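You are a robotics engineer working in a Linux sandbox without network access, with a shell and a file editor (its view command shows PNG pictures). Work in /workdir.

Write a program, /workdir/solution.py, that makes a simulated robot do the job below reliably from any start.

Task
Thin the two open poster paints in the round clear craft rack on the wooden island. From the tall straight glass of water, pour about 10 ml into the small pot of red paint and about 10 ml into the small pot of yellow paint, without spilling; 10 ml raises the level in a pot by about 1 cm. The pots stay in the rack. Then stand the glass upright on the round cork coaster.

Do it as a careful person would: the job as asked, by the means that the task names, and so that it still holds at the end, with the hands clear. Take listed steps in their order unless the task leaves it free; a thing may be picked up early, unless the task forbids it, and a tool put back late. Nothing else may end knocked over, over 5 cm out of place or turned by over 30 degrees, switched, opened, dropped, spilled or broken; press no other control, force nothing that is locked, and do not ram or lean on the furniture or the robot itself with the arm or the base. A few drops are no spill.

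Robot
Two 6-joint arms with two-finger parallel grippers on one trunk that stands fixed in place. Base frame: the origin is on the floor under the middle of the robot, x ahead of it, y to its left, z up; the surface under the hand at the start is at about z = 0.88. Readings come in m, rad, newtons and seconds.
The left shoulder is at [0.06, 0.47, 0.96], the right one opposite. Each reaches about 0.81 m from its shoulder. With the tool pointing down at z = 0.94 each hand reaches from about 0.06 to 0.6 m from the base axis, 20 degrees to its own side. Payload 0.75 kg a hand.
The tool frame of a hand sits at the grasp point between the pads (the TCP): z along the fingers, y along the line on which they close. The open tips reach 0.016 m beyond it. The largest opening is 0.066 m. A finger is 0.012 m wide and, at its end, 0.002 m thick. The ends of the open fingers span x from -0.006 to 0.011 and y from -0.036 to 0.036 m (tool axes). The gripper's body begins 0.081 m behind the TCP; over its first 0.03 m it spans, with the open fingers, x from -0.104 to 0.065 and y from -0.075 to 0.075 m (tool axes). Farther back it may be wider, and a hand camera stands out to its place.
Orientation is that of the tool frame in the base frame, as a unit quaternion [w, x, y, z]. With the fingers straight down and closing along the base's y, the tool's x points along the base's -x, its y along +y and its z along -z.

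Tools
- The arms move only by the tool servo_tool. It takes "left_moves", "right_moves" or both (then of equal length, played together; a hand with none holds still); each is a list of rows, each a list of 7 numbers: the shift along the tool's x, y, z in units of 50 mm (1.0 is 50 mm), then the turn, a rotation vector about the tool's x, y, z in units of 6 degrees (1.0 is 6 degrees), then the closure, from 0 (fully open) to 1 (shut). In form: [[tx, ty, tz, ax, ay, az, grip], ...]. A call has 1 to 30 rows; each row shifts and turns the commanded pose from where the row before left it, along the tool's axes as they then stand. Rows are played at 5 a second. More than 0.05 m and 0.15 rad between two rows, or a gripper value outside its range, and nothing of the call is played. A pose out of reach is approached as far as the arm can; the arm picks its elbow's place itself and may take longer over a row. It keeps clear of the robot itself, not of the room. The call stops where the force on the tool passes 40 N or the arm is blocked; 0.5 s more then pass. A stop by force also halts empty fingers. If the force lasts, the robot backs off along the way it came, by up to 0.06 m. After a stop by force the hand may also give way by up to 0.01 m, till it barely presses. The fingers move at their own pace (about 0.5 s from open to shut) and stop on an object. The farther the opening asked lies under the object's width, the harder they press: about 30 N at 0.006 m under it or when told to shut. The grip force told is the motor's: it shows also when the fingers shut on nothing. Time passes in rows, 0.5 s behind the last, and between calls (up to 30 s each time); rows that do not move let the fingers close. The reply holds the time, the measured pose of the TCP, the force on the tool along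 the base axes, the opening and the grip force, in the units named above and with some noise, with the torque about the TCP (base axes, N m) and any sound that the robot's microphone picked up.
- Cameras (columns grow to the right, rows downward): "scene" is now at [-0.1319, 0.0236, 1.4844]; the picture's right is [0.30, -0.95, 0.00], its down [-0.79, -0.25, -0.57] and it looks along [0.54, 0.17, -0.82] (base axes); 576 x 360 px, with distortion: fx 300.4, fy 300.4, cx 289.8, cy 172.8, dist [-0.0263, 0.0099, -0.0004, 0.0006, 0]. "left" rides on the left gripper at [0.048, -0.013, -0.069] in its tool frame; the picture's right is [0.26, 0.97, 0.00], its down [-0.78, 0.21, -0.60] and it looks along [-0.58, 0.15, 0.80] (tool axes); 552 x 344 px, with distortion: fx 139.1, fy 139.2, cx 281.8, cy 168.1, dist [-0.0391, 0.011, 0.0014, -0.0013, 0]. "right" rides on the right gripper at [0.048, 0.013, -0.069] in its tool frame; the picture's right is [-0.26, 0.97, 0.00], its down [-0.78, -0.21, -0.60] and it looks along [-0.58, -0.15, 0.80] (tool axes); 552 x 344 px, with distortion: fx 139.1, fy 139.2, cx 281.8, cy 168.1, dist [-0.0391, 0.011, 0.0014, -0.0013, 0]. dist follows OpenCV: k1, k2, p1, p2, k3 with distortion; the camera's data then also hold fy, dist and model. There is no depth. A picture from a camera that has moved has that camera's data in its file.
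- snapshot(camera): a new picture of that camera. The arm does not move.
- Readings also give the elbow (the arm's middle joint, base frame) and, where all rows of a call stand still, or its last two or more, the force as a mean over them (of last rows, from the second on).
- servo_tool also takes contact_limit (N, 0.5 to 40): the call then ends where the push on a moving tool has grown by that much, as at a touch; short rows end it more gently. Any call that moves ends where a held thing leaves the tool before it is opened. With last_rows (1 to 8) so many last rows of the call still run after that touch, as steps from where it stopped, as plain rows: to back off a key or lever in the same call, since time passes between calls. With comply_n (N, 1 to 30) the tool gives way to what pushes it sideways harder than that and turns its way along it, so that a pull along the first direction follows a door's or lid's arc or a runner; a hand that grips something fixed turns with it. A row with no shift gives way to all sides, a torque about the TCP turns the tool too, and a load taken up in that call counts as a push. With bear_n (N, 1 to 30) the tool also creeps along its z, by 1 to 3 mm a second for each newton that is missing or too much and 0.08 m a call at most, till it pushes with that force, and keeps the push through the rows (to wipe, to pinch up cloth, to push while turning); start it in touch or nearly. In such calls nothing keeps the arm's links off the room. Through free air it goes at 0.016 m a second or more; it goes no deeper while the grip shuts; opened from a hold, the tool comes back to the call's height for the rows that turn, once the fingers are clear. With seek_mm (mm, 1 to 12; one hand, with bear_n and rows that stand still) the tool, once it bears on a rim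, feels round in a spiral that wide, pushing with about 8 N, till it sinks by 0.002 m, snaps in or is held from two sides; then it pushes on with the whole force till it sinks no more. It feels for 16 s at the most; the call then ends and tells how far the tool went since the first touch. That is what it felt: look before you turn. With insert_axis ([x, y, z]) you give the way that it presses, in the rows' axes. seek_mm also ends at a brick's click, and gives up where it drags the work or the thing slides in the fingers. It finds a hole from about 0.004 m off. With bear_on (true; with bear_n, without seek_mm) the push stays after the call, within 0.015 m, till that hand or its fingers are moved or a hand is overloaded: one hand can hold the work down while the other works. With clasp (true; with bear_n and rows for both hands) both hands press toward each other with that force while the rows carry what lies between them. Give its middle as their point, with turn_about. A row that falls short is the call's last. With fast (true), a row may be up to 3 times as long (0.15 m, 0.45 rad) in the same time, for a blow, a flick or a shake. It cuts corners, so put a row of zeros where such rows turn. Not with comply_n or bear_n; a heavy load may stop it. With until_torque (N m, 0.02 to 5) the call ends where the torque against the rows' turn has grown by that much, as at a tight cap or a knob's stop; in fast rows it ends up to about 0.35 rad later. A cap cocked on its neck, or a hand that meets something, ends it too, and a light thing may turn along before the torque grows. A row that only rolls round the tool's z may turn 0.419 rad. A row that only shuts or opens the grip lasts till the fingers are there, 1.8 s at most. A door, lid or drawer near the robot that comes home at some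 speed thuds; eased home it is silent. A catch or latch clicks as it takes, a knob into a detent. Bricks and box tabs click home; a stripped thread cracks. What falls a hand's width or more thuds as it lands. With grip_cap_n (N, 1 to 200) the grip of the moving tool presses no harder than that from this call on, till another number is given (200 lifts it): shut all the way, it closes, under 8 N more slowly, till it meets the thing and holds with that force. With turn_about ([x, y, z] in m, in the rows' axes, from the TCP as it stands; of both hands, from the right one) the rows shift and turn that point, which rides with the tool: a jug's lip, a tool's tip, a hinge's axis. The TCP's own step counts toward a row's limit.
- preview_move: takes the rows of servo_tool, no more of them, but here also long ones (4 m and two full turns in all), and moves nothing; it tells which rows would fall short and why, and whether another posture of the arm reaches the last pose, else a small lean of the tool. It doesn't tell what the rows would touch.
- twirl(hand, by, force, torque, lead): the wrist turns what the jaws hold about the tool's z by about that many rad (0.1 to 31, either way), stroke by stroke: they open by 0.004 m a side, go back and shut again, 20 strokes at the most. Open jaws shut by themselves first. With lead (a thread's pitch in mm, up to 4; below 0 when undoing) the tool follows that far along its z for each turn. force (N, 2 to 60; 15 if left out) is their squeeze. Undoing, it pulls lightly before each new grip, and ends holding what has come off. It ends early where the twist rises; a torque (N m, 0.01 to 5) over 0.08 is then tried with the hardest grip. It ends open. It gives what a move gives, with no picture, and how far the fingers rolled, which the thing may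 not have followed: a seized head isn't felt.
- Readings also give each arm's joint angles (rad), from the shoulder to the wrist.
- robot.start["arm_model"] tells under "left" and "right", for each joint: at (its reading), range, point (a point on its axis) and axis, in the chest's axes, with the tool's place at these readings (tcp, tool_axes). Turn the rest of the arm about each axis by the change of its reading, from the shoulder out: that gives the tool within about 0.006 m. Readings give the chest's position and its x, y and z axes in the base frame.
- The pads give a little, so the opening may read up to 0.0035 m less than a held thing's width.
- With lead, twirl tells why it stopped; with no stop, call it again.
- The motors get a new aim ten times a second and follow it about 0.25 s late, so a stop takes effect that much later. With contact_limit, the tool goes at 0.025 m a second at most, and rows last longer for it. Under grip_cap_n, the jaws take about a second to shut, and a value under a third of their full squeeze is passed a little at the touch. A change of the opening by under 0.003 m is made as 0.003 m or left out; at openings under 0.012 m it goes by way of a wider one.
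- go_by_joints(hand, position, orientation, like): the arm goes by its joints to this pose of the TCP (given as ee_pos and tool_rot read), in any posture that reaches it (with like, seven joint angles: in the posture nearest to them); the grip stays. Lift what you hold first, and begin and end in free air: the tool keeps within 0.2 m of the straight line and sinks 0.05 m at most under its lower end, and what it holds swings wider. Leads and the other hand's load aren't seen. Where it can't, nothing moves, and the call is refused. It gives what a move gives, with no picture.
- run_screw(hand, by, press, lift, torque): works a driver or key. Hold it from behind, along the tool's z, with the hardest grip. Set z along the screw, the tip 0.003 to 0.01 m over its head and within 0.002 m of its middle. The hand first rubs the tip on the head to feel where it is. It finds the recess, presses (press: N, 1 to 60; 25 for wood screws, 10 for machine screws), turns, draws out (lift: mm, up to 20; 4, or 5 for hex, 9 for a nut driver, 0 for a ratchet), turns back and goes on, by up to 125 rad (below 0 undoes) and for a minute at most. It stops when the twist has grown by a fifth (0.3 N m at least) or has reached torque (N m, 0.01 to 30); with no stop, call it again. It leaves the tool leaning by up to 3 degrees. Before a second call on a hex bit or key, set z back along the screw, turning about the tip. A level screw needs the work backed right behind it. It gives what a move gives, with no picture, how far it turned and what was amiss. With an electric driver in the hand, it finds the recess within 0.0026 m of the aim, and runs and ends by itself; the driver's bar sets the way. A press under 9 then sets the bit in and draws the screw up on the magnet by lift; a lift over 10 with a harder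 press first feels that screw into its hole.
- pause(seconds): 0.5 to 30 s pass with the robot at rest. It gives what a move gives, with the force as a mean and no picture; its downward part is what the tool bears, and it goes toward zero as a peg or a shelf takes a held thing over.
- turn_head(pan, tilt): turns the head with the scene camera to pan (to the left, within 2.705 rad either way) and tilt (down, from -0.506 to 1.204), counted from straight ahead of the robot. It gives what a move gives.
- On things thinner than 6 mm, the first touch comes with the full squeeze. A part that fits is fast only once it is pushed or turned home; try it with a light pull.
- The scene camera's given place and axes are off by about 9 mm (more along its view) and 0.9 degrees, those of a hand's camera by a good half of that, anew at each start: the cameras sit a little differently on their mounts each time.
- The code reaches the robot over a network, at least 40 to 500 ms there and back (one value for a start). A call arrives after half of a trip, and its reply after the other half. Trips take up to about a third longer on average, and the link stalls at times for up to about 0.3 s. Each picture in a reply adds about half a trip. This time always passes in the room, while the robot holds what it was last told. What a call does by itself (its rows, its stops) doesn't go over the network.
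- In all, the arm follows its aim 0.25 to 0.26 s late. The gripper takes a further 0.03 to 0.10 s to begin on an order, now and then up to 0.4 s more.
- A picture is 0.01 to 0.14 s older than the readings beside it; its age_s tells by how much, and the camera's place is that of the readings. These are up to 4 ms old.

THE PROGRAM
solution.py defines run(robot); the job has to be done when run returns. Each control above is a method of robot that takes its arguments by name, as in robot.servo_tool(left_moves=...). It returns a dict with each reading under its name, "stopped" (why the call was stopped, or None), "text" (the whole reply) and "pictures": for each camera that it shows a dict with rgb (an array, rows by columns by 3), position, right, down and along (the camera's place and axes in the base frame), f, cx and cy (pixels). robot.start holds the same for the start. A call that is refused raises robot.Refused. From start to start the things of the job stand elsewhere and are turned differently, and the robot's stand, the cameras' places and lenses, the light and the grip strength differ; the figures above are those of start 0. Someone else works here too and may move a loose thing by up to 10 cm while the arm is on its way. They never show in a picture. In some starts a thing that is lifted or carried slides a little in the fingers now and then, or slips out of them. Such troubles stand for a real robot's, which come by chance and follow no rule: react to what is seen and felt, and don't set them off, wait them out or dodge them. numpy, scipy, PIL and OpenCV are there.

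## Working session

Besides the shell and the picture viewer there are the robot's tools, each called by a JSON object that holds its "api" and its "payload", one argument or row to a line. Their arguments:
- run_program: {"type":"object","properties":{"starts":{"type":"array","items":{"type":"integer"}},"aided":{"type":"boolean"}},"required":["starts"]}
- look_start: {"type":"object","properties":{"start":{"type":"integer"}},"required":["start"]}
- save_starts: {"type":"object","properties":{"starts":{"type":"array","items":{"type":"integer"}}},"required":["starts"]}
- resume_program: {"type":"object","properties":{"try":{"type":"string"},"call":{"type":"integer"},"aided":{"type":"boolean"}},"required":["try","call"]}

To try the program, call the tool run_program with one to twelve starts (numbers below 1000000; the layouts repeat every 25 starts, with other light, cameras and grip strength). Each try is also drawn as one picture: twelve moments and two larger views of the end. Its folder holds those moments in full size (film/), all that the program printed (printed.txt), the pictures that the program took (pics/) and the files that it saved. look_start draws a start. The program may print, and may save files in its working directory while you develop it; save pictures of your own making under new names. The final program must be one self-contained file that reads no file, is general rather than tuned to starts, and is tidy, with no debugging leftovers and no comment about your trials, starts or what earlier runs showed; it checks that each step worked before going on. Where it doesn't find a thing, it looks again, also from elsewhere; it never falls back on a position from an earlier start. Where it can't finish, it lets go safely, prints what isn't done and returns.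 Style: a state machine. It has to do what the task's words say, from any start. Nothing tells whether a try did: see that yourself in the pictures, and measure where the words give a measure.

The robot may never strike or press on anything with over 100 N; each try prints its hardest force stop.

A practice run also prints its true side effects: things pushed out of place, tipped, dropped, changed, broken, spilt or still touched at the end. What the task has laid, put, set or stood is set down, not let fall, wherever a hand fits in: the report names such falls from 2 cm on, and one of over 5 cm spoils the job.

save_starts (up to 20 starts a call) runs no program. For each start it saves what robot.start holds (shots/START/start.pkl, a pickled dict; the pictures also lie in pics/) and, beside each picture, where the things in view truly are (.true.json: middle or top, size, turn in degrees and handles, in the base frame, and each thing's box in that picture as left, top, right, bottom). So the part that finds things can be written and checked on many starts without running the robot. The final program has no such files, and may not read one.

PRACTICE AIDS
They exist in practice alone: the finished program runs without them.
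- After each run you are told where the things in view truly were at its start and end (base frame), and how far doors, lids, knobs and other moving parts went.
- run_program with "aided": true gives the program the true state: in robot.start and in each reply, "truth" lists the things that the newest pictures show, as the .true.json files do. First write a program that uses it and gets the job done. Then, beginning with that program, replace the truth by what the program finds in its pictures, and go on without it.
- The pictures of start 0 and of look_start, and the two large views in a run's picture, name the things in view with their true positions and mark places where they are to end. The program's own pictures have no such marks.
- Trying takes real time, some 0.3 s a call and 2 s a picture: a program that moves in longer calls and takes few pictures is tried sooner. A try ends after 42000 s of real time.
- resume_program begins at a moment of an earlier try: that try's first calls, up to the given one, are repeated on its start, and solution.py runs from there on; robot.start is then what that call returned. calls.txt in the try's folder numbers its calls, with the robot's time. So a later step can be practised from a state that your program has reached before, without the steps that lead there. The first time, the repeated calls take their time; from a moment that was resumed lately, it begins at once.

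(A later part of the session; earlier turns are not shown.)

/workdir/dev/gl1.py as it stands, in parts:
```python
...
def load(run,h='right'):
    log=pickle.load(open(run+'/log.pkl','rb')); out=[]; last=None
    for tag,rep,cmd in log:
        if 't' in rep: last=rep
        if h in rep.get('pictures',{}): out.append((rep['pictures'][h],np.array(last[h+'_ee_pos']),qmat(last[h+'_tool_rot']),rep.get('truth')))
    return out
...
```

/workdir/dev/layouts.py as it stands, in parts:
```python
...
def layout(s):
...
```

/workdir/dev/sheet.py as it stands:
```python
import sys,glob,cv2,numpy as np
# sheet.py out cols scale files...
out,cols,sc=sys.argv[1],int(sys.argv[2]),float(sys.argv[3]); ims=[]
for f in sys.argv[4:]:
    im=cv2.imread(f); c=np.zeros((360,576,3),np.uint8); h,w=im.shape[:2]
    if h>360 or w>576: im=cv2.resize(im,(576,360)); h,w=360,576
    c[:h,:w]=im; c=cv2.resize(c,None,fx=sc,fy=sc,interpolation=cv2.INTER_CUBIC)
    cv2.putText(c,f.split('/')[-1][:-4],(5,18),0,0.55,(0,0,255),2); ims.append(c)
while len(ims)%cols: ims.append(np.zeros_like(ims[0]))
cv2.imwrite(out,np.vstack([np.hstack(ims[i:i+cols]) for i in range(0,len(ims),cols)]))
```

View /workdir/runs/012_start9/film.png

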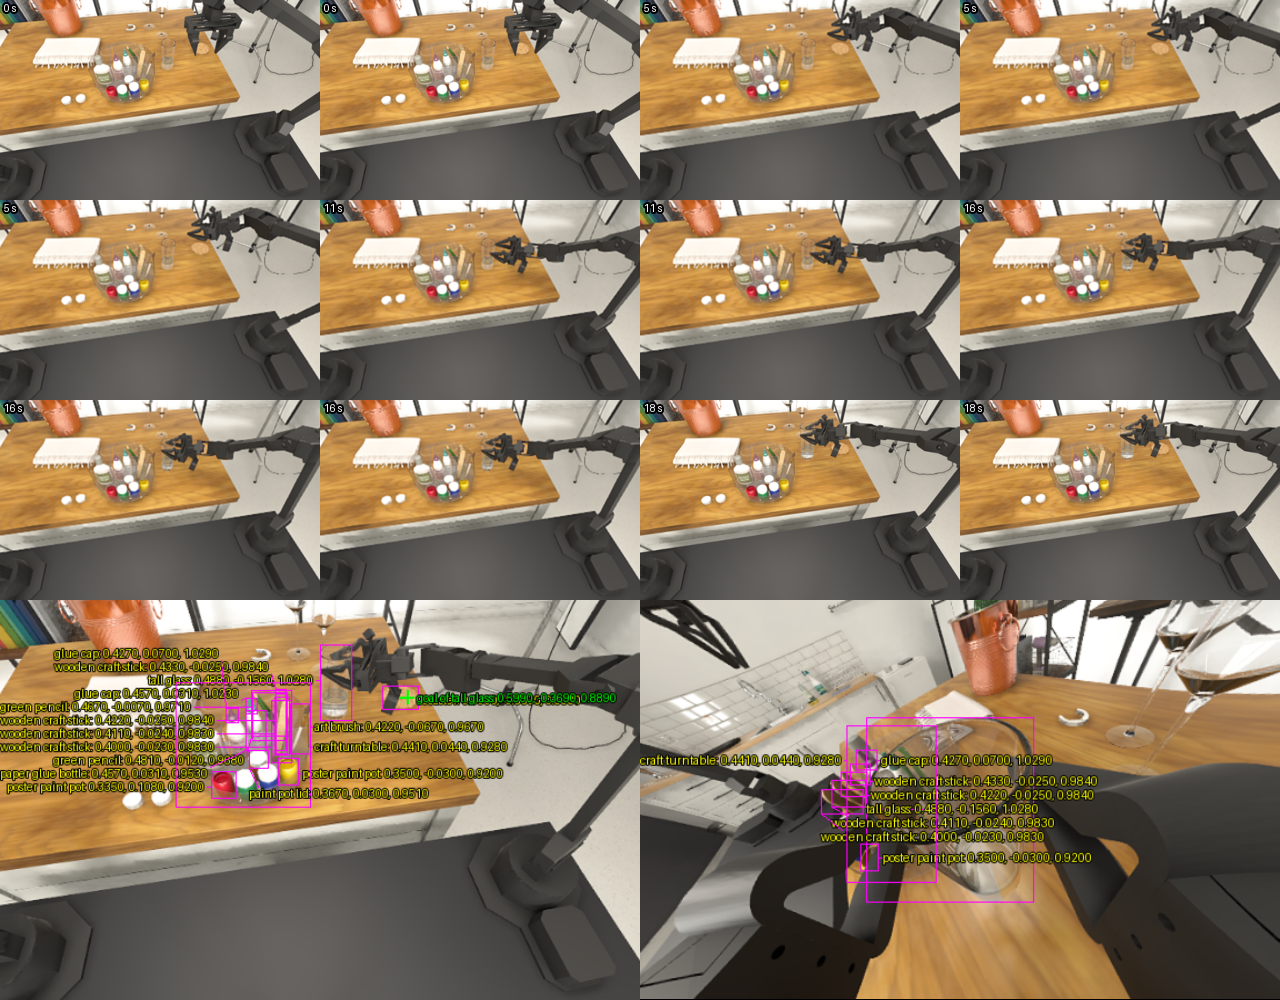

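```bash
mkdir -p /workdir/dev/src; cd /workdir/dev/src; cat > 10_base.py <<'E'
"""Thins the red and the yellow poster paint from the glass of water, then stands the glass on its coaster.

The glass is held just under its rim with the hand's camera above it. That camera then sees
the rim, the pot's mouth and the level in the pot in one picture, and the pour is steered by it.
Lengths are in metres and angles in radians unless a name or a comment says otherwise.
"""
from collections import namedtuple

import cv2
import numpy as np
from scipy.ndimage import map_coordinates
from scipy.optimize import least_squares
from scipy.spatial.transform import Rotation

DEG = np.pi / 180
UP = np.array([0.0, 0.0, 1.0])

# Sizes of the things of the job.
TABLE = 0.88
GLASS_RADIUS, GLASS_HEIGHT, RIM_RADIUS = 0.031, 0.15, 0.030
COASTER_RADIUS, COASTER_TOP = 0.05, TABLE + 0.006
POT_RADIUS, POT_SHOULDER, POT_NECK, POT_MOUTH, POT_BORE = 0.0205, 0.0043, 0.0138, 0.0153, 0.018
POT_TOP = TABLE + 0.064
LID_TOP = TABLE + 0.077

# The rack, in its own axes with the origin on its pivot: a low front with the pots, a tall back.
RACK_RADIUS, RACK_FRONT_TOP, RACK_DIVIDER = 0.139, TABLE + 0.05, -0.038
RACK_WALL_TOP, RACK_CONTENTS_TOP = TABLE + 0.125, TABLE + 0.2
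RACK_YELLOW = np.array([-0.077, -0.080, 0.0])
RACK_LIDS = np.array([[-0.101, -0.037, 0.0], [-0.108, 0.010, 0.0], [-0.060, -0.020, 0.0]])


class Trouble(Exception):
    """A step did not work."""


# ---------------------------------------------------------------- geometry

def norm(v):
    return np.linalg.norm(v, axis=-1)


def unit(v):
    v = np.asarray(v, float)
    return v / np.maximum(norm(v), 1e-12)[..., None]


def across(v, axis):
    """The part of v at right angles to a unit axis."""
    return v - (v * axis).sum(-1, keepdims=True) * axis


def angle_between(a, b):
    return np.arccos(np.clip((a * b).sum(-1), -1, 1))


def turn(vector):
    return Rotation.from_rotvec(vector).as_matrix()


def turn_vector(matrix):
    return Rotation.from_matrix(matrix).as_rotvec()


def turn_onto(a, b):
    """The smallest turn that takes unit vector a to unit vector b."""
    return turn(unit(np.cross(a, b)) * angle_between(a, b))


def about(axis, angle):
    """Turns about a coordinate axis (0, 1 or 2), for any array of angles."""
    angle = np.asarray(angle, float)
    i, j = (axis + 1) % 3, (axis + 2) % 3
    m = np.zeros(angle.shape + (3, 3))
    m[..., axis, axis] = 1
    m[..., i, i] = m[..., j, j] = np.cos(angle)
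    m[..., j, i] = np.sin(angle)
    m[..., i, j] = -np.sin(angle)
    return m


def heading(angle):
    return about(2, angle)[..., 0]


def at_height(point, z):
    return np.array([point[0], point[1], z])


def grid(*axes):
    """All combinations of the values on the axes, one a row."""
    return np.stack(np.meshgrid(*axes, indexing="ij"), -1).reshape(-1, len(axes))


def circle(centre, axis, radius, count):
    """Points on a circle, and the tangents there."""
    e1 = unit(np.cross(axis, [0.1, 1.0, 0.2]))
    e2 = np.cross(axis, e1)
    t = np.linspace(0, 2 * np.pi, count, endpoint=False)[:, None]
    return centre + radius * (np.cos(t) * e1 + np.sin(t) * e2), np.cos(t) * e2 - np.sin(t) * e1


E
cat > 20_kin.py <<'E'
# ---------------------------------------------------------------- kinematics

SIDE = {"right": 1.0, "left": -1.0}
JOINT_LOW = np.array([-3.05, -1.81, 0.035, -3.05, -1.83, -3.05])
JOINT_HIGH = np.array([3.05, 1.22, 3.10, 3.05, 2.19, 3.05])
UPPER_ARM, ELBOW_BEND, FOREARM, HAND = 0.3058, 0.1958, 0.3, 0.1997
PARKED = np.array([0.0, 0.1, 0.9, 0.0, 1.9, 0.0])


def shoulder(hand):
    return np.array([0.06, -0.47 * SIDE[hand], 0.96])


def forward(hand, q):
    """Place and axes of the tool, and places of the wrist and the elbow, for joint angles q."""
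    side = SIDE[hand]
    q1, q2, q3, q4, q5, q6 = np.moveaxis(np.asarray(q, float), -1, 0)
    base = about(2, side * q1)
    elbow = shoulder(hand) + UPPER_ARM * (base @ about(1, q2 + ELBOW_BEND))[..., 2]
    forearm = base @ about(1, q2 + q3)
    wrist = elbow + FOREARM * forearm[..., 2]
    axes = forearm @ about(2, side * q4) @ about(1, q5) @ about(2, side * q6)
    return wrist + HAND * axes[..., 2], axes, wrist, elbow


def inverse(hand, place, axes, flip):
    """Joint angles for a tool pose with the wrist bent to the side `flip`, and the reach left over."""
    side = SIDE[hand]
    v = place - HAND * axes[..., 2] - shoulder(hand)
    reach = norm(v)
    bend = np.arccos(np.clip((reach ** 2 - UPPER_ARM ** 2 - FOREARM ** 2) / (2 * UPPER_ARM * FOREARM), -1, 1))
    swing = np.arctan2(v[..., 1], v[..., 0])
    lead = np.arctan2(FOREARM * np.sin(bend), UPPER_ARM + FOREARM * np.cos(bend))
    q2 = np.arctan2(norm(v[..., :2]), v[..., 2]) - lead - ELBOW_BEND
    q3 = bend + ELBOW_BEND
    m = np.swapaxes(about(2, swing) @ about(1, q2 + q3), -1, -2) @ axes
    q4 = np.arctan2(flip * m[..., 1, 2], flip * m[..., 0, 2])
    q5 = flip * np.arccos(np.clip(m[..., 2, 2], -1, 1))
    q6 = np.arctan2(flip * m[..., 2, 1], -flip * m[..., 2, 0])
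    return np.stack([side * swing, q2, q3, side * q4, q5, side * q6], -1), UPPER_ARM + FOREARM - reach


def handy(q, spare):
    """Whether a posture leaves room for corrections: off the joint stops, the wrist bent, the elbow not straight."""
    inside = ((q > JOINT_LOW + 0.15) & (q < JOINT_HIGH - 0.15)).all(-1)
    return inside & (np.abs(q[..., 4]) > 0.28) & (spare > 0.018)


def side_grip_axes(azimuth, pitch):
    """Tool axes with the fingers towards an azimuth, pitched down, and the camera above them."""
    return about(2, azimuth) @ about(1, np.pi / 2 + pitch) @ about(2, np.pi)


E
cat > 40_plan.py <<'E'
# ---------------------------------------------------------------- planning

GRIP_PITCH, GRIP_UNDER_RIM, GRIP_DEPTH = 12 * DEG, 0.031, 0.008
POUR_TILT, READY_TILT, CARRY_TILT = 77 * DEG, 62 * DEG, 58 * DEG
LIP_BACK = 0.006
HOVER, LIFT, STAND_OFF = 0.07, 0.09, 0.07

Hold = namedtuple("Hold", "rim axis")
Hold.__doc__ = "The middle of the glass's rim and the glass's axis, in the tool's frame."
Stance = namedtuple("Stance", "azimuth flip start above score")
Stance.__doc__ = "A way to take or set down the glass, with the postures at the stand-off and over the spot."
Pour = namedtuple("Pour", "azimuth spin height flip hover score")
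Pour.__doc__ = "A way to pour: where the glass points, how it is spun on its axis, the lip's height over the pot."

_GRIP_AXES = side_grip_axes(0.0, GRIP_PITCH)
USUAL_HOLD = Hold(_GRIP_AXES.T @ [-GRIP_DEPTH, 0, GRIP_UNDER_RIM], _GRIP_AXES.T @ UP)


def hand_points(hand):
    """Points on the fingers, the gripper's body, the camera and its bracket, in the tool's frame."""
    slices = ((16, -1, 9, 36), (5, -5, 11, 38), (-5, -9, 13, 42), (-20, -14, 17, 49), (-33, -19, 25, 54),
              (-45, -23, 24, 56), (-60, -20, 18, 56), (-72, -17, 15, 75), (-95, -17, 15, 75))
    points = [(x, s * y, z) for z, x0, x1, y in slices for x in (x0, x1) for s in (1, -1)]
    points += [(x, 13 * SIDE[hand] + y, z) for x, z in ((52, -60), (63, -72)) for y in (-10, 10)]
    points += [(x, y, z) for x, z in ((-105, -108), (-99, -90), (-75, -130), (-60, -85)) for y in (-28, 0, 28)]
    return np.array(points) * 1e-3


def glass_points(hold):
    depths = (0.0, 0.014, 0.028, 0.045, 0.065, 0.1, GLASS_HEIGHT)
    return np.vstack([circle(hold.rim - d * hold.axis, hold.axis, GLASS_RADIUS, 20)[0] for d in depths])


def post_distance(points, centre, radius, top):
    """Distance from an upright cylinder that stands on the table."""
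    out, over = norm(points[..., :2] - centre[:2]) - radius, points[..., 2] - top
    return np.hypot(np.maximum(out, 0), np.maximum(over, 0)) + np.minimum(np.maximum(out, over), 0)


class World:
    """Where the things were last seen. Pots are given by their mouths, the glass by its foot."""

    def __init__(self, pots, rack_yaw, glass, coaster):
        self.pots, self.glass, self.coaster = pots, glass, coaster
        self.rack_axes = about(2, rack_yaw)
        self.pivot = pots["yellow"] - self.rack_axes @ RACK_YELLOW
        self.lids = self.pivot + RACK_LIDS @ self.rack_axes.T
        self.far = max(self.pivot[0], glass[0], coaster[0]) + 0.1

    def distance(self, points, without=()):
        """Distance from the nearest obstacle. What lies beyond the things of the job counts as one."""
        x, y, z = np.moveaxis(points, -1, 0)
        before_divider = RACK_DIVIDER - (points - self.pivot) @ self.rack_axes[:, 0]
        parts = [z - TABLE,
                 np.maximum(z - TABLE - 0.018, x - 0.15),
                 np.maximum(z - TABLE - 0.014, self.pivot[1] + RACK_RADIUS + 0.02 - y),
                 np.maximum(z - TABLE - 0.32, self.far - x),
                 post_distance(points, self.pivot, RACK_RADIUS, RACK_FRONT_TOP),
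                 np.maximum(post_distance(points, self.pivot, RACK_RADIUS + 0.004, RACK_WALL_TOP), before_divider),
                 np.maximum(post_distance(points, self.pivot, RACK_RADIUS + 0.01, RACK_CONTENTS_TOP),
                            before_divider + 0.005)]
        parts += [post_distance(points, lid, POT_RADIUS, LID_TOP) for lid in self.lids]
        parts += [post_distance(points, pot, POT_BORE, POT_TOP) for name, pot in self.pots.items()
                  if name not in without]
        if self.glass is not None and "glass" not in without:
            parts.append(post_distance(points, self.glass, GLASS_RADIUS, TABLE + GLASS_HEIGHT))
        return np.min(parts, 0)

    def clearance(self, hand, q, hold=None, without=()):
        """Least distance of the arm, and of the glass if it is held, from the obstacles."""
        place, axes, wrist, elbow = forward(hand, q)
        points = hand_points(hand) if hold is None else np.vstack([hand_points(hand), glass_points(hold)])
        tool = self.distance(place[..., None, :] + points @ np.swapaxes(axes, -1, -2), without)
        spine = [wrist + f * (place - wrist) for f in (0.35, 0.18)]
        spine += [wrist + f * (elbow - wrist) for f in (0.0, 0.15, 0.3, 0.5, 0.75)]
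        return np.minimum(tool.min(-1), self.distance(np.stack(spine, -2), without).min(-1) - 0.04)


def glass_frame(hold):
    """Axes of the held glass in the tool's frame: z along the glass, x the way the fingers point."""
    ahead = unit(across(UP, hold.axis))
    return np.column_stack([ahead, np.cross(hold.axis, ahead), hold.axis])


def standing_pose(hold, foot, azimuth):
    """Tool pose that has the held glass upright with its foot at a given place."""
    axes = about(2, azimuth) @ glass_frame(hold).T
    return foot + GLASS_HEIGHT * UP - axes @ hold.rim, axes


def pouring_pose(hold, mouth, azimuth, spin, height, up=UP):
    """Tool pose that has the glass at the tilt for pouring, its lip over the near half of a pot's mouth."""
    swing = turn_onto(UP, up) @ about(2, azimuth)
    tipped = swing @ about(1, POUR_TILT)
    rim = mouth + np.multiply.outer(height, up) - LIP_BACK * swing[..., 0] - GLASS_RADIUS * tipped[..., 0]
    axes = tipped @ about(2, spin) @ glass_frame(hold).T
    return rim - axes @ hold.rim, axes


def roll_to_tilt(hold, axes, spin, tilt, up=UP):
    """The roll about the tool's z that brings the glass from a pouring pose to another tilt."""
    roll = np.zeros(np.shape(spin))
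    for _ in range(4):
        now = angle_between(axes @ about(2, roll) @ hold.axis, up)
        roll = roll + np.sign(spin) * (tilt - now) / 0.85
    return roll


def plan_pours(world, hand, hold, colour):
    """The ways in which a hand can pour into a pot, the best first."""
    spins = np.outer([1, -1], np.arange(45, 76, 5)).ravel()
    azimuth, spin, height, flip = grid(np.arange(-180, 180, 7.5) * DEG, spins * DEG, (0.013, 0.019), (1, -1)).T
    mouth = world.pots[colour]
    place, axes = pouring_pose(hold, mouth, azimuth, spin, height)
    ready = axes @ about(2, roll_to_tilt(hold, axes, spin, READY_TILT))
    steep = axes @ about(2, roll_to_tilt(hold, axes, spin, POUR_TILT + 5 * DEG))
    hover = axes @ about(2, roll_to_tilt(hold, axes, spin, CARRY_TILT - 4 * DEG))
    q, spare = inverse(hand, np.stack([place, place, place + HOVER * UP]), np.stack([ready, steep, hover]), flip)
    usable = np.flatnonzero(handy(q, spare).all(0) & (np.abs(q - q[0]) < 1).all((0, 2)))
    room = world.clearance(hand, q[:, usable], hold, without=(colour,)) - np.array([[0], [0], [0.025]])
    sight = (place + axes @ camera_place(hand) - mouth)[usable]
    steepness = np.arctan2(sight[:, 2], norm(sight[:, :2]) + POT_MOUTH)
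    score = (np.minimum(room.min(0), 0.015) - 0.5 * (height[usable] - 0.013)
             - 0.02 * np.maximum(steepness - 42 * DEG, 0) - 0.05 * np.maximum(0.04 - spare[0, usable], 0)
             - 0.005 * np.maximum(0.6 - np.abs(q[0, usable, 4]), 0))
    ways = [Pour(azimuth[i], spin[i], height[i], flip[i], q[2, i], s)
            for i, s, r in zip(usable, score, room.min(0)) if r > 0.006]
    return sorted(ways, key=lambda way: -way.score)


def plan_stances(world, hand, hold, foot, pitch_range=None):
    """The ways in which a hand can take the glass from a spot or set it down there, the best first."""
    azimuth, flip = grid(np.arange(-120, 121, 5) * DEG, (1, -1)).T
    place, axes = standing_pose(hold, foot, azimuth)
    back = place - STAND_OFF * heading(azimuth) + 0.015 * UP
    places = np.stack([place, back, back + LIFT * UP, place + LIFT * UP])
    q, spare = inverse(hand, places, np.stack([axes] * 4), flip)
    usable = np.flatnonzero(handy(q, spare)[:2].all(0) & (spare > 0.01).all(0) & (np.abs(q - q[0]) < 1).all((0, 2))
                            & ((q > JOINT_LOW + 0.05) & (q < JOINT_HIGH - 0.05)).all((0, 2)))
    room = world.clearance(hand, q[:, usable], without=("glass",)).min(0)
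    score = (np.minimum(room, 0.028) - 0.02 * np.maximum(0.6 - np.abs(q[0, usable, 4]), 0)
             - 0.1 * np.maximum(0.05 - spare[0, usable], 0))
    ways = [Stance(azimuth[i], flip[i], q[2, i], q[3, i], s) for i, s, r in zip(usable, score, room) if r > 0.008]
    return sorted(ways, key=lambda way: -way.score)


def effort(a, b):
    return norm((a - b) * [1.5, 1.5, 1.0, 0.6, 0.8, 0.5])


def same_winding(a, b):
    """Whether the wrist gets from one posture to the other without turning the glass over."""
    return abs(a[3] + a[5] - b[3] - b[5]) < np.pi


def plan_route(world, hand, hold, start, goal):
    """Postures that lead from start to goal on straight lines in joint space, or None."""
    margin = min(0.04, world.clearance(hand, np.stack([start, goal]), hold).min() - 0.004)
    most_tilt = CARRY_TILT
    if hold is not None:
        most_tilt = max(most_tilt, angle_between(forward(hand, start)[1] @ hold.axis, UP) + DEG)

    def free(a, b):
        a, b = np.broadcast_arrays(np.atleast_2d(a), np.atleast_2d(b))
        q = a[:, None] + np.linspace(0, 1, 22)[1:-1, None] * (b - a)[:, None]
        ok = np.ones(len(q), bool)
        if hold is not None:
            ok = angle_between(forward(hand, q)[1] @ hold.axis, UP).max(1) < most_tilt
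        if ok.any():
            ok[ok] = world.clearance(hand, q[ok], hold).min(1) > margin
        return ok

    if free(start, goal)[0]:
        return [goal]
    rng = np.random.default_rng(0)
    for spread in (0.15, 0.3, 0.5):
        vias = start + rng.random((300, 1)) * (goal - start) + spread * rng.normal(size=(300, 6)) - [0, 0.15, 0.1, 0, 0, 0]
        vias = vias[((vias > JOINT_LOW + 0.15) & (vias < JOINT_HIGH - 0.15)).all(1) & (vias[:, 2] < 2.5)]
        vias = vias[world.clearance(hand, vias, hold) > 0.05]
        vias = vias[np.argsort(effort(start, vias) + effort(vias, goal))[:80]]
        out, home = free(start, vias), free(vias, goal)
        if (out & home).any():
            return [vias[out & home][0], goal]
        for via in vias[out][:6]:
            onward = vias[home][free(via, vias[home])] if home.any() else []
            if len(onward):
                return [via, onward[0], goal]
    return None


E
cat > ../plantest.py <<'E'
import sys,time; sys.path.insert(0,'dev')
for f in ('10_base','20_kin','40_plan'): exec(open(f'dev/src/{f}.py').read())
def camera_place(hand): return np.array([0.048,0.013*SIDE[hand],-0.069])
from layouts import layout
np.set_printoptions(precision=2,suppress=True,linewidth=200)
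for s in range(25):
    L=layout(s); w=World({c:at_height(L[c],POT_TOP) for c in('red','yellow')},0,at_height(L['glass'],TABLE),at_height(L['coaster'],COASTER_TOP))
    G=w.glass; w.glass=None; out=[]; t=time.time()
    for h,c in(('right','red'),('left','red'),('right','yellow')):
        P=plan_pours(w,h,USUAL_HOLD,c)
        out.append('%s%s '%(h[0],c[0])+('%4d %3d %2d %+d %4.1f'%(P[0].azimuth/DEG,P[0].spin/DEG,P[0].height*1e3,P[0].flip,P[0].score*1e3) if P else ' '*19))
    for h,f in(('right',G),('left',G),('right',w.coaster)):
        S=plan_stances(w,h,USUAL_HOLD,f)
        out.append(h[0]+' '+('%4d %+d %4.1f n%2d'%(S[0].azimuth/DEG,S[0].flip,S[0].score*1e3,len(S)) if S else ' '*16))
    print('%2d'%s,'|'.join(out),'%.1f'%(time.time()-t))
E
cd /workdir; python dev/plantest.py
```

```text
 0 rr                    |lr    7 -65 13 -1  7.0|ry   -7  50 19 +1  0.1|r  -20 +1 28.0 n55|l  -20 +1 28.0 n20|r  -35 +1 28.0 n50 0.3
 1 rr                    |lr    7 -65 13 +1  7.0|ry   -7  50 19 -1 -0.1|r   10 +1 28.0 n46|l   -5 +1  8.5 n 2|r  -29 +1 28.0 n52 0.3
 2 rr                    |lr   14 -50 19 -1  1.8|ry                    |r  -10 +1 28.0 n52|l  -14 +1 28.0 n30|r  -10 +1 28.0 n41 0.2
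 3 rr  -45  59 19 +1  5.0|lr    7 -65 13 -1  7.0|ry   -7  50 19 -1  0.1|r  -59 +1 28.0 n61|l                 |r  -14 +1 28.0 n36 0.3
 4 rr  -45  45 19 +1  7.0|lr    7 -65 13 +1  7.0|ry   -7  50 19 -1  0.1|r  -45 +1 28.0 n47|l                 |r   -5 +1 28.0 n39 0.4
 5 rr                    |lr    7 -65 13 +1  7.0|ry   -7  50 19 -1  0.1|r  -35 +1 28.0 n56|l  -40 +1 28.0 n31|r    0 +1 28.0 n41 0.3
 6 rr                    |lr    7 -65 13 -1  7.0|ry   -7  50 19 -1  0.1|r   85 +1 28.0 n28|l                 |r  -55 +1 28.0 n57 0.2
 7 rr  -45  45 19 +1  7.5|lr    7 -65 13 -1  7.0|ry   -7  50 19 -1  0.1|r   10 +1 28.0 n44|l                 |r  -10 +1 28.0 n44 0.4
 8 rr  -45  45 19 +1  7.0|lr    7 -70 19 +1  6.7|ry   -7  50 19 -1  0.1|r  -29 +1 28.0 n48|l                 |r  -14 +1 28.0 n41 0.4
 9 rr  -45  45 19 +1  7.5|lr    7 -65 13 +1  7.0|ry   -7  50 19 -1 -0.0|r   75 +1 28.0 n35|l                 |r  -50 +1 28.0 n57 0.4
10 rr                    |lr    7 -65 13 +1  7.0|ry   -7  50 19 -1  0.1|r   65 +1 28.0 n56|l   -5 +1 17.2 n12|r  -25 +1 28.0 n51 0.2
11 rr  -45  45 19 +1  7.5|lr    7 -65 13 +1  7.0|ry   -7  50 19 -1  0.1|r  -45 +1 28.0 n59|l                 |r   45 +1 28.0 n30 0.3
12 rr  -45  45 19 +1  7.2|lr    7 -70 19 -1  6.8|ry   -7  50 19 -1  0.1|r  -55 +1 28.0 n44|l                 |r  -35 +1 28.0 n50 0.4
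13 rr                    |lr    7 -65 13 +1  7.0|ry   -7  50 19 -1  0.1|r  -50 +1 28.0 n58|l  -45 +1 23.4 n 8|r  -20 +1 28.0 n46 0.3
14 rr  -37  55 13 +1  6.6|lr   14 -70 19 +1 10.2|ry   -7  50 19 -1  0.1|r  -45 +1 28.0 n58|l  -29 +1 28.0 n14|r   -5 +1 28.0 n38 0.3
15 rr  -45  59 19 +1  5.3|lr    7 -65 13 -1  7.0|ry   -7  50 19 -1 -0.0|r  -10 +1 28.0 n54|l  -25 +1  9.8 n 2|r  -14 +1 28.0 n41 0.3
16 rr  -45  55 19 +1  6.6|lr    7 -65 13 -1  7.0|ry   -7  50 19 -1  0.1|r  -55 +1 28.0 n55|l                 |r  -20 +1 28.0 n32 0.3
17 rr                    |lr                    |ry   -7  50 19 -1  0.1|r  -50 +1 28.0 n58|l  -40 +1 27.6 n16|r   14 +1 28.0 n37 0.3
18 rr  -45  45 19 +1  7.3|lr    7 -65 13 -1  7.0|ry   -7  50 19 -1  0.1|r  -65 +1 28.0 n52|l                 |r  -20 +1 28.0 n45 0.4
19 rr  -45  45 19 +1  7.5|lr    7 -65 13 -1  7.0|ry   -7  50 19 -1  0.1|r  -45 +1 28.0 n57|l  -35 +1 28.0 n18|r   -5 +1 28.0 n39 0.3
20 rr  -45  45 19 +1  7.5|lr    7 -65 13 -1  7.0|ry   -7  50 19 -1  0.1|r  -55 +1 28.0 n50|l                 |r  -14 +1 28.0 n43 0.4
21 rr                    |lr    7 -65 13 +1  7.0|ry   -7  50 19 -1 -0.1|r   90 +1 26.6 n25|l                 |r  -29 +1 28.0 n50 0.3
22 rr                    |lr  -67  70 19 +1  1.1|ry                    |r   80 +1 28.0 n46|l   14 +1 12.9 n 8|r  -45 +1 28.0 n51 0.3
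23 rr  -45  55 19 +1  6.3|lr  -67  70 19 +1  1.1|ry   -7  50 19 -1 -0.3|r  -10 +1 28.0 n49|l                 |r   -5 +1 28.0 n41 0.4
24 rr                    |lr                    |ry                    |r  -20 +1 28.0 n55|l  -29 +1 28.0 n30|r  -45 +1 28.0 n59 0.2
```

```bash
cd /workdir; cat > dev/why.py <<'E'
import sys,time; sys.path.insert(0,'dev')
for f in ('10_base','20_kin'): exec(open(f'dev/src/{f}.py').read())
exec(open('dev/src/40_plan.py').read().replace('return np.min(parts, 0)','self.parts=np.array(parts); return np.min(parts, 0)'))
def camera_place(hand): return np.array([0.048,0.013*SIDE[hand],-0.069])
from layouts import layout
np.set_printoptions(precision=1,suppress=True,linewidth=200)
names='table plate left far front wall contents lid0 lid1 lid2 pot'.split()
def why(s,h,c,az,spin,ht):
    L=layout(s); w=World({c:at_height(L[c],POT_TOP) for c in('red','yellow')},0,at_height(L['glass'],TABLE),at_height(L['coaster'],COASTER_TOP)); w.glass=None
    p,R=pouring_pose(USUAL_HOLD,w.pots[c],az*DEG,spin*DEG,ht*1e-3); pts=np.vstack([hand_points(h),glass_points(USUAL_HOLD)]); nh=len(hand_points(h))
    for t in(62,70,82):
        Rr=R@about(2,roll_to_tilt(USUAL_HOLD,R,spin*DEG,t*DEG)); w.distance(p+pts@Rr.T,(c,))
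        print(s,h,c,az,spin,ht,'tilt',t,'q',[(inverse(h,p,Rr,f)[0]*57.3).round().tolist() for f in(-1,)],'%.0f'%(inverse(h,p,Rr,1)[1]*1e3),' '.join('%s %.1f %s'%(n,d.min()*1e3,(pts[d.argmin()]*1e3).round() if d.argmin()<nh else 'G%d'%((d.argmin()-nh)//20)) for n,d in zip(names,w.parts) if d.min()<0.016))
for a in sys.argv[1:]:
    a=a.split(','); why(int(a[0]),a[1],a[2],*map(float,a[3:]))
E
python dev/why.py 9,right,yellow,10,62,13 9,right,yellow,-5,62,13 9,right,yellow,25,62,13 9,right,yellow,100,-65,13 9,left,red,-15,-70,13 9,left,red,-67,70,13 17,left,red,-15,-70,13 17,left,red,-60,70,13 9,right,red,-45,55,13
```

```text
9 right yellow 10.0 62.0 13.0 tilt 62 q [[43.0, 17.0, 104.0, -106.0, -54.0, -44.0]] 186 front 10.1 [-1. 36. 16.] wall 12.7 [ 63.  23. -72.] contents 6.0 [ 63.  23. -72.] lid0 9.9 G2
9 right yellow 10.0 62.0 13.0 tilt 70 q [[43.0, 17.0, 104.0, -106.0, -54.0, -35.0]] 186 front 8.4 [-1. 36. 16.] wall 3.4 [ 63.  23. -72.] contents 4.3 [ 63.  23. -72.] lid0 8.2 G1
9 right yellow 10.0 62.0 13.0 tilt 82 q [[43.0, 17.0, 104.0, -106.0, -54.0, -21.0]] 186 front 7.7 [ 9. 36. 16.] wall -0.1 [ 63.  23. -72.] contents 4.9 [ 63.  23. -72.] lid0 8.7 G1
9 right yellow -5.0 62.0 13.0 tilt 62 q [[48.0, 13.0, 110.0, -97.0, -37.0, -43.0]] 213 front 10.1 [-1. 36. 16.] wall 12.7 [ 63.  23. -72.] lid0 2.9 G2
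9 right yellow -5.0 62.0 13.0 tilt 70 q [[48.0, 13.0, 110.0, -97.0, -37.0, -33.0]] 213 front 8.4 [-1. 36. 16.] wall 11.9 [ 63.  23. -72.] lid0 1.7 G2
9 right yellow -5.0 62.0 13.0 tilt 82 q [[48.0, 13.0, 110.0, -97.0, -37.0, -19.0]] 213 front 7.4 [-1. 36. 16.] wall 14.7 [ 63.  23. -72.] lid0 3.1 G2
9 right yellow 25.0 62.0 13.0 tilt 62 q [[40.0, 23.0, 94.0, -114.0, -71.0, -46.0]] 151 front 10.1 [-1. 36. 16.] wall 5.1 [ 52.  23. -60.] contents -2.6 [ 63.  23. -72.] lid0 14.0 G1
9 right yellow 25.0 62.0 13.0 tilt 70 q [[40.0, 23.0, 94.0, -114.0, -71.0, -37.0]] 151 front 8.6 [-1. 36. 16.] wall 3.1 [ 52.  23. -60.] contents -5.6 [ 63.  23. -72.] lid0 13.0 G0
9 right yellow 25.0 62.0 13.0 tilt 82 q [[40.0, 23.0, 94.0, -114.0, -71.0, -23.0]] 151 front 7.8 [ 9. 36. 16.] wall -10.5 [ 63.  23. -72.] contents -7.1 [ 63.  23. -72.] lid0 11.5 G0
9 right yellow 100.0 -65.0 13.0 tilt 62 q [[72.0, 19.0, 102.0, 105.0, -60.0, 48.0]] 182 front 10.3 [ -1. -36.  16.] wall -3.6 [-1. 36. 16.] contents -1.5 [ 9. 36. 16.]
9 right yellow 100.0 -65.0 13.0 tilt 70 q [[72.0, 19.0, 102.0, 105.0, -60.0, 39.0]] 182 front 8.7 [ -1. -36.  16.] wall -4.7 [-1. 36. 16.] contents -1.5 [ 9. 36. 16.]
9 right yellow 100.0 -65.0 13.0 tilt 82 q [[72.0, 19.0, 102.0, 105.0, -60.0, 26.0]] 182 front 7.6 [ -1. -36.  16.] wall -3.2 [-1. 36. 16.] contents -1.0 [-1. 36. 16.]
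9 left red -15.0 -70.0 13.0 tilt 62 q [[32.0, 13.0, 116.0, -102.0, -70.0, -60.0]] 237 front 10.8 [ -9. -42.  -5.] wall 10.5 [ 63. -23. -72.] contents 15.5 [ 63. -23. -72.] lid1 15.5 G1
9 left red -15.0 -70.0 13.0 tilt 70 q [[32.0, 13.0, 116.0, -102.0, -70.0, -52.0]] 237 front 9.4 [ -1. -36.  16.] wall 8.9 [ 63. -23. -72.] contents 13.9 [ 63. -23. -72.] lid1 14.3 G0
9 left red -15.0 -70.0 13.0 tilt 82 q [[32.0, 13.0, 116.0, -102.0, -70.0, -39.0]] 237 front 8.8 [  9. -36.  16.] wall 9.0 [ 63. -23. -72.] contents 14.0 [ 63. -23. -72.] lid1 12.4 G0
9 left red -67.0 70.0 13.0 tilt 62 q [[76.0, 24.0, 99.0, 117.0, -91.0, 61.0]] 168 left 2.7 G6 front 10.7 [-9. 42. -5.] lid1 8.2 [ 24.  56. -45.]
9 left red -67.0 70.0 13.0 tilt 70 q [[76.0, 24.0, 99.0, 117.0, -91.0, 53.0]] 168 front 9.4 [-1. 36. 16.] lid1 14.2 [ 25.  54. -33.]
9 left red -67.0 70.0 13.0 tilt 82 q [[76.0, 24.0, 99.0, 117.0, -91.0, 40.0]] 168 front 8.4 [-1. 36. 16.]
17 left red -15.0 -70.0 13.0 tilt 62 q [[13.0, 12.0, 117.0, -113.0, -83.0, -65.0]] 242 front 7.1 [-19. -54. -33.] wall -6.5 [ 15. -75. -72.] contents -13.5 [ 63. -23. -72.]
17 left red -15.0 -70.0 13.0 tilt 70 q [[13.0, 12.0, 117.0, -113.0, -83.0, -57.0]] 242 front 7.7 [-14. -49. -20.] wall -6.6 [ 52. -23. -60.] contents -15.1 [ 63. -23. -72.]
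17 left red -15.0 -70.0 13.0 tilt 82 q [[13.0, 12.0, 117.0, -113.0, -83.0, -44.0]] 242 front 8.2 [ -1. -36.  16.] wall -17.9 [ 63. -23. -72.] contents -15.0 [ 63. -23. -72.]
17 left red -60.0 70.0 13.0 tilt 62 q [[65.0, 13.0, 115.0, 115.0, -86.0, 66.0]] 232 left 2.7 G6 front 7.1 [-19.  54. -33.] wall 4.2 G0 contents 9.2 G0 lid1 -7.5 [ 15.  75. -72.]
17 left red -60.0 70.0 13.0 tilt 70 q [[65.0, 13.0, 115.0, 115.0, -86.0, 57.0]] 232 front 7.5 [-19.  54. -33.] wall 4.3 G0 contents 9.3 G0 lid1 2.2 [ 15.  75. -72.]
17 left red -60.0 70.0 13.0 tilt 82 q [[65.0, 13.0, 115.0, 115.0, -86.0, 44.0]] 232 front 7.4 [ 15.  75. -72.] wall 4.7 G0 contents 9.7 G0 lid1 15.2 [ 24.  56. -45.]
9 right red -45.0 55.0 13.0 tilt 62 q [[73.0, 35.0, 70.0, 141.0, -29.0, 113.0]] 78 left 6.5 G6 front 9.9 [-1. 36. 16.] lid1 8.2 [ 25.  54. -33.]
9 right red -45.0 55.0 13.0 tilt 70 q [[73.0, 35.0, 70.0, 141.0, -29.0, 123.0]] 78 front 8.4 [-1. 36. 16.] lid1 2.2 [ 25.  54. -33.]
9 right red -45.0 55.0 13.0 tilt 82 q [[73.0, 35.0, 70.0, 141.0, -29.0, 138.0]] 78 front 7.5 [ 9. 36. 16.] lid1 13.0 [ 25.  54. -33.]
```

```bash
cd /workdir; python - <<'E'
import sys; sys.path.insert(0,'dev')
from layouts import *
import pickle
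np.set_printoptions(precision=0,suppress=True,linewidth=200)
D={}
for s in range(25):
    L=layout(s); piv=np.r_[L['yellow'][:2]+[0.077,0.08],0.88]
    for t in L['all']:
        if t['name'] in('tall glass','coaster'): continue
        k=(t['name'],tuple(np.round((np.array(t['centre'])-piv)/0.008).astype(int)))
        D.setdefault(k,[t,piv,set()])[2].add(s)
for k in sorted(D):
    t,piv,S=D[k]
    if t['centre'][2]>0.9: print(k[0],(np.array(t['centre'])-piv)*1e3,t['size'],t['yaw'],t['tilt'],t['foot_top_z'],len(S))
log=pickle.load(open('runs/012_start9/log.pkl','rb'))
seen={}
for tag,rep,c in log:
    for t in rep.get('truth',[]): seen[(t['name'],tuple(np.round(t['centre'],2)))]=t
for k,t in seen.items():
    if t['name'] not in('tall glass','poster paint pot','paint pot lid','wooden craft stick'): print(t['name'],(np.array(t['centre'])-[0.427,0.05,0.88])*1e3,t['size'],t['yaw'],t['tilt'],t['foot_top_z'])
E
ls runs/010_start14/pics runs/010_start16/pics runs/008_start9/pics runs/009_start9/pics | grep png | tr '\n' ' '
```

```text
art brush [  -5. -117.   87.] [0.01, 0.01, 0.146] -90.0 18 [0.896, 1.038] 15
glue cap [ -6.  88. 149.] [0.029, 0.029, 0.033] -90.0 0 [1.012, 1.045] 12
glue cap [ -0.  20. 149.] [0.022, 0.022, 0.028] -90.0 0 [1.015, 1.043] 12
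glue cap [ -0.  20. 149.] [0.022, 0.022, 0.028] -90.0 0 [1.015, 1.043] 4
glue cap [ 30. -19. 143.] [0.022, 0.022, 0.028] -90.0 0 [1.009, 1.037] 21
green pencil [ 40. -57.  91.] [0.007, 0.008, 0.156] -90.0 21 [0.897, 1.045] 9
green pencil [ 54. -62.  88.] [0.007, 0.008, 0.156] -90.0 26 [0.897, 1.04] 2
paint pot lid [-108.   10.   71.] [0.039, 0.039, 0.013] -90.0 0 [0.944, 0.957] 13
paint pot lid [-101.  -37.   71.] [0.039, 0.039, 0.013] -90.0 0 [0.944, 0.957] 25
paint pot lid [-108.   10.   71.] [0.039, 0.039, 0.013] -90.0 0 [0.944, 0.957] 6
paint pot lid [-60. -20.  71.] [0.039, 0.039, 0.013] -90.0 0 [0.944, 0.957] 10
paint pot lid [-60. -20.  71.] [0.039, 0.039, 0.013] -90.0 0 [0.944, 0.957] 7
paint pot lid [-59. -20.  71.] [0.039, 0.039, 0.013] -90.0 0 [0.944, 0.957] 7
paint pot lid [-59. -20.  71.] [0.039, 0.039, 0.013] -90.0 0 [0.944, 0.957] 1
poster paint pot [-108.   10.   40.] [0.041, 0.041, 0.047] -90.0 0 [0.897, 0.944] 8
poster paint pot [-101.  -37.   40.] [0.041, 0.041, 0.047] -90.0 0 [0.897, 0.944] 22
poster paint pot [-108.   10.   40.] [0.041, 0.041, 0.047] -90.0 0 [0.897, 0.944] 5
poster paint pot [-92.  58.  40.] [0.041, 0.041, 0.047] -90.0 0 [0.897, 0.944] 18
poster paint pot [-92.  58.  40.] [0.041, 0.041, 0.047] -90.0 0 [0.897, 0.944] 3
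poster paint pot [-90.  68.  40.] [0.041, 0.041, 0.047] -94.0 0 [0.897, 0.944] 1
poster paint pot [-77. -80.  40.] [0.041, 0.041, 0.047] -90.0 0 [0.897, 0.944] 25
poster paint pot [-75.  68.  40.] [0.041, 0.041, 0.047] 80.0 0 [0.897, 0.944] 1
poster paint pot [-60. -20.  40.] [0.041, 0.041, 0.047] -90.0 0 [0.897, 0.944] 3
poster paint pot [-60. -20.  40.] [0.041, 0.041, 0.047] -90.0 0 [0.897, 0.944] 1
poster paint pot [-63.  65.  40.] [0.041, 0.041, 0.047] 1.0 0 [0.897, 0.944] 1
poster paint pot [-65.  69.  40.] [0.041, 0.041, 0.047] -82.0 0 [0.897, 0.944] 1
poster paint pot [-59. -20.  40.] [0.041, 0.041, 0.047] -90.0 0 [0.897, 0.944] 5
poster paint pot [-59. -20.  40.] [0.041, 0.041, 0.047] -90.0 0 [0.897, 0.944] 1
wooden craft stick [-27. -73. 103.] [0.018, 0.002, 0.175] -90.0 14 [0.895, 1.07] 25
wooden craft stick [-16. -74. 103.] [0.018, 0.002, 0.175] -90.0 11 [0.896, 1.071] 25
wooden craft stick [ -5. -75. 104.] [0.018, 0.002, 0.175] -90.0 9 [0.896, 1.071] 25
wooden craft stick [  6. -75. 104.] [0.018, 0.002, 0.175] -90.0 7 [0.896, 1.072] 19
035_left.png 036_scene.png 039_left.png 040_right.png 043_left.png 044_right.png 047_left.png 048_right.png 052_left.png 053_right.png 056_left.png 057_right.png 061_left.png 062_right.png 065_left.png 066_right.png 068_left.png 069_right.png 072_left.png 073_right.png 077_left.png 078_right.png 040_left.png 045_left.png 049_left.png 054_left.png 056_left.png 058_left.png 061_left.png 063_left.png 065_left.png 068_left.png 070_left.png 072_left.png 075_left.png 077_left.png 079_left.png 082_left.png 084_left.png 087_left.png 088_scene.png 000_left.png 000_right.png 000_scene.png 002_left.png 007_left.png 009_left.png 011_left.png 013_left.png 016_left.png 018_left.png 020_left.png 000_left.png 000_right.png 000_scene.png 002_left.png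 007_left.png 009_left.png 011_left.png 014_left.png 016_left.png 018_left.png 020_left.png Traceback (most recent call last):
  File "<stdin>", line 15, in <module>
FileNotFoundError: [Errno 2] No such file or directory: 'runs/012_start9/log.pkl'
```

```bash
cd /workdir; ls runs/012_start9 runs/012_start9/pics runs/013_start9/pics runs/011_start9/pics | grep -v json | tr '\n' ' '; cd runs; python ../dev/sheet.py ../dev/s.png 3 1.0 010_start14/pics/0{02,07,11,16,20}_left.png 010_start16/pics/0{02,09,14,20}_left.png
```

```text
runs/011_start9/pics: 000_left.png 000_right.png 000_scene.png 003_scene.png 006_scene.png 008_scene.png 010_scene.png 012_scene.png  runs/012_start9: calls.txt film film.png pics printed.txt say.txt solution.py  runs/012_start9/pics: 000_left.png 000_right.png 000_scene.png 004_right.png 006_right.png 008_right.png 011_right.png 013_right.png 015_right.png 017_right.png 020_right.png 022_right.png  runs/013_start9/pics: 023_right.png 028_right.png 034_right.png 036_right.png 054_right.png 056_right.png 058_right.png 061_left.png 063_left.png 
```

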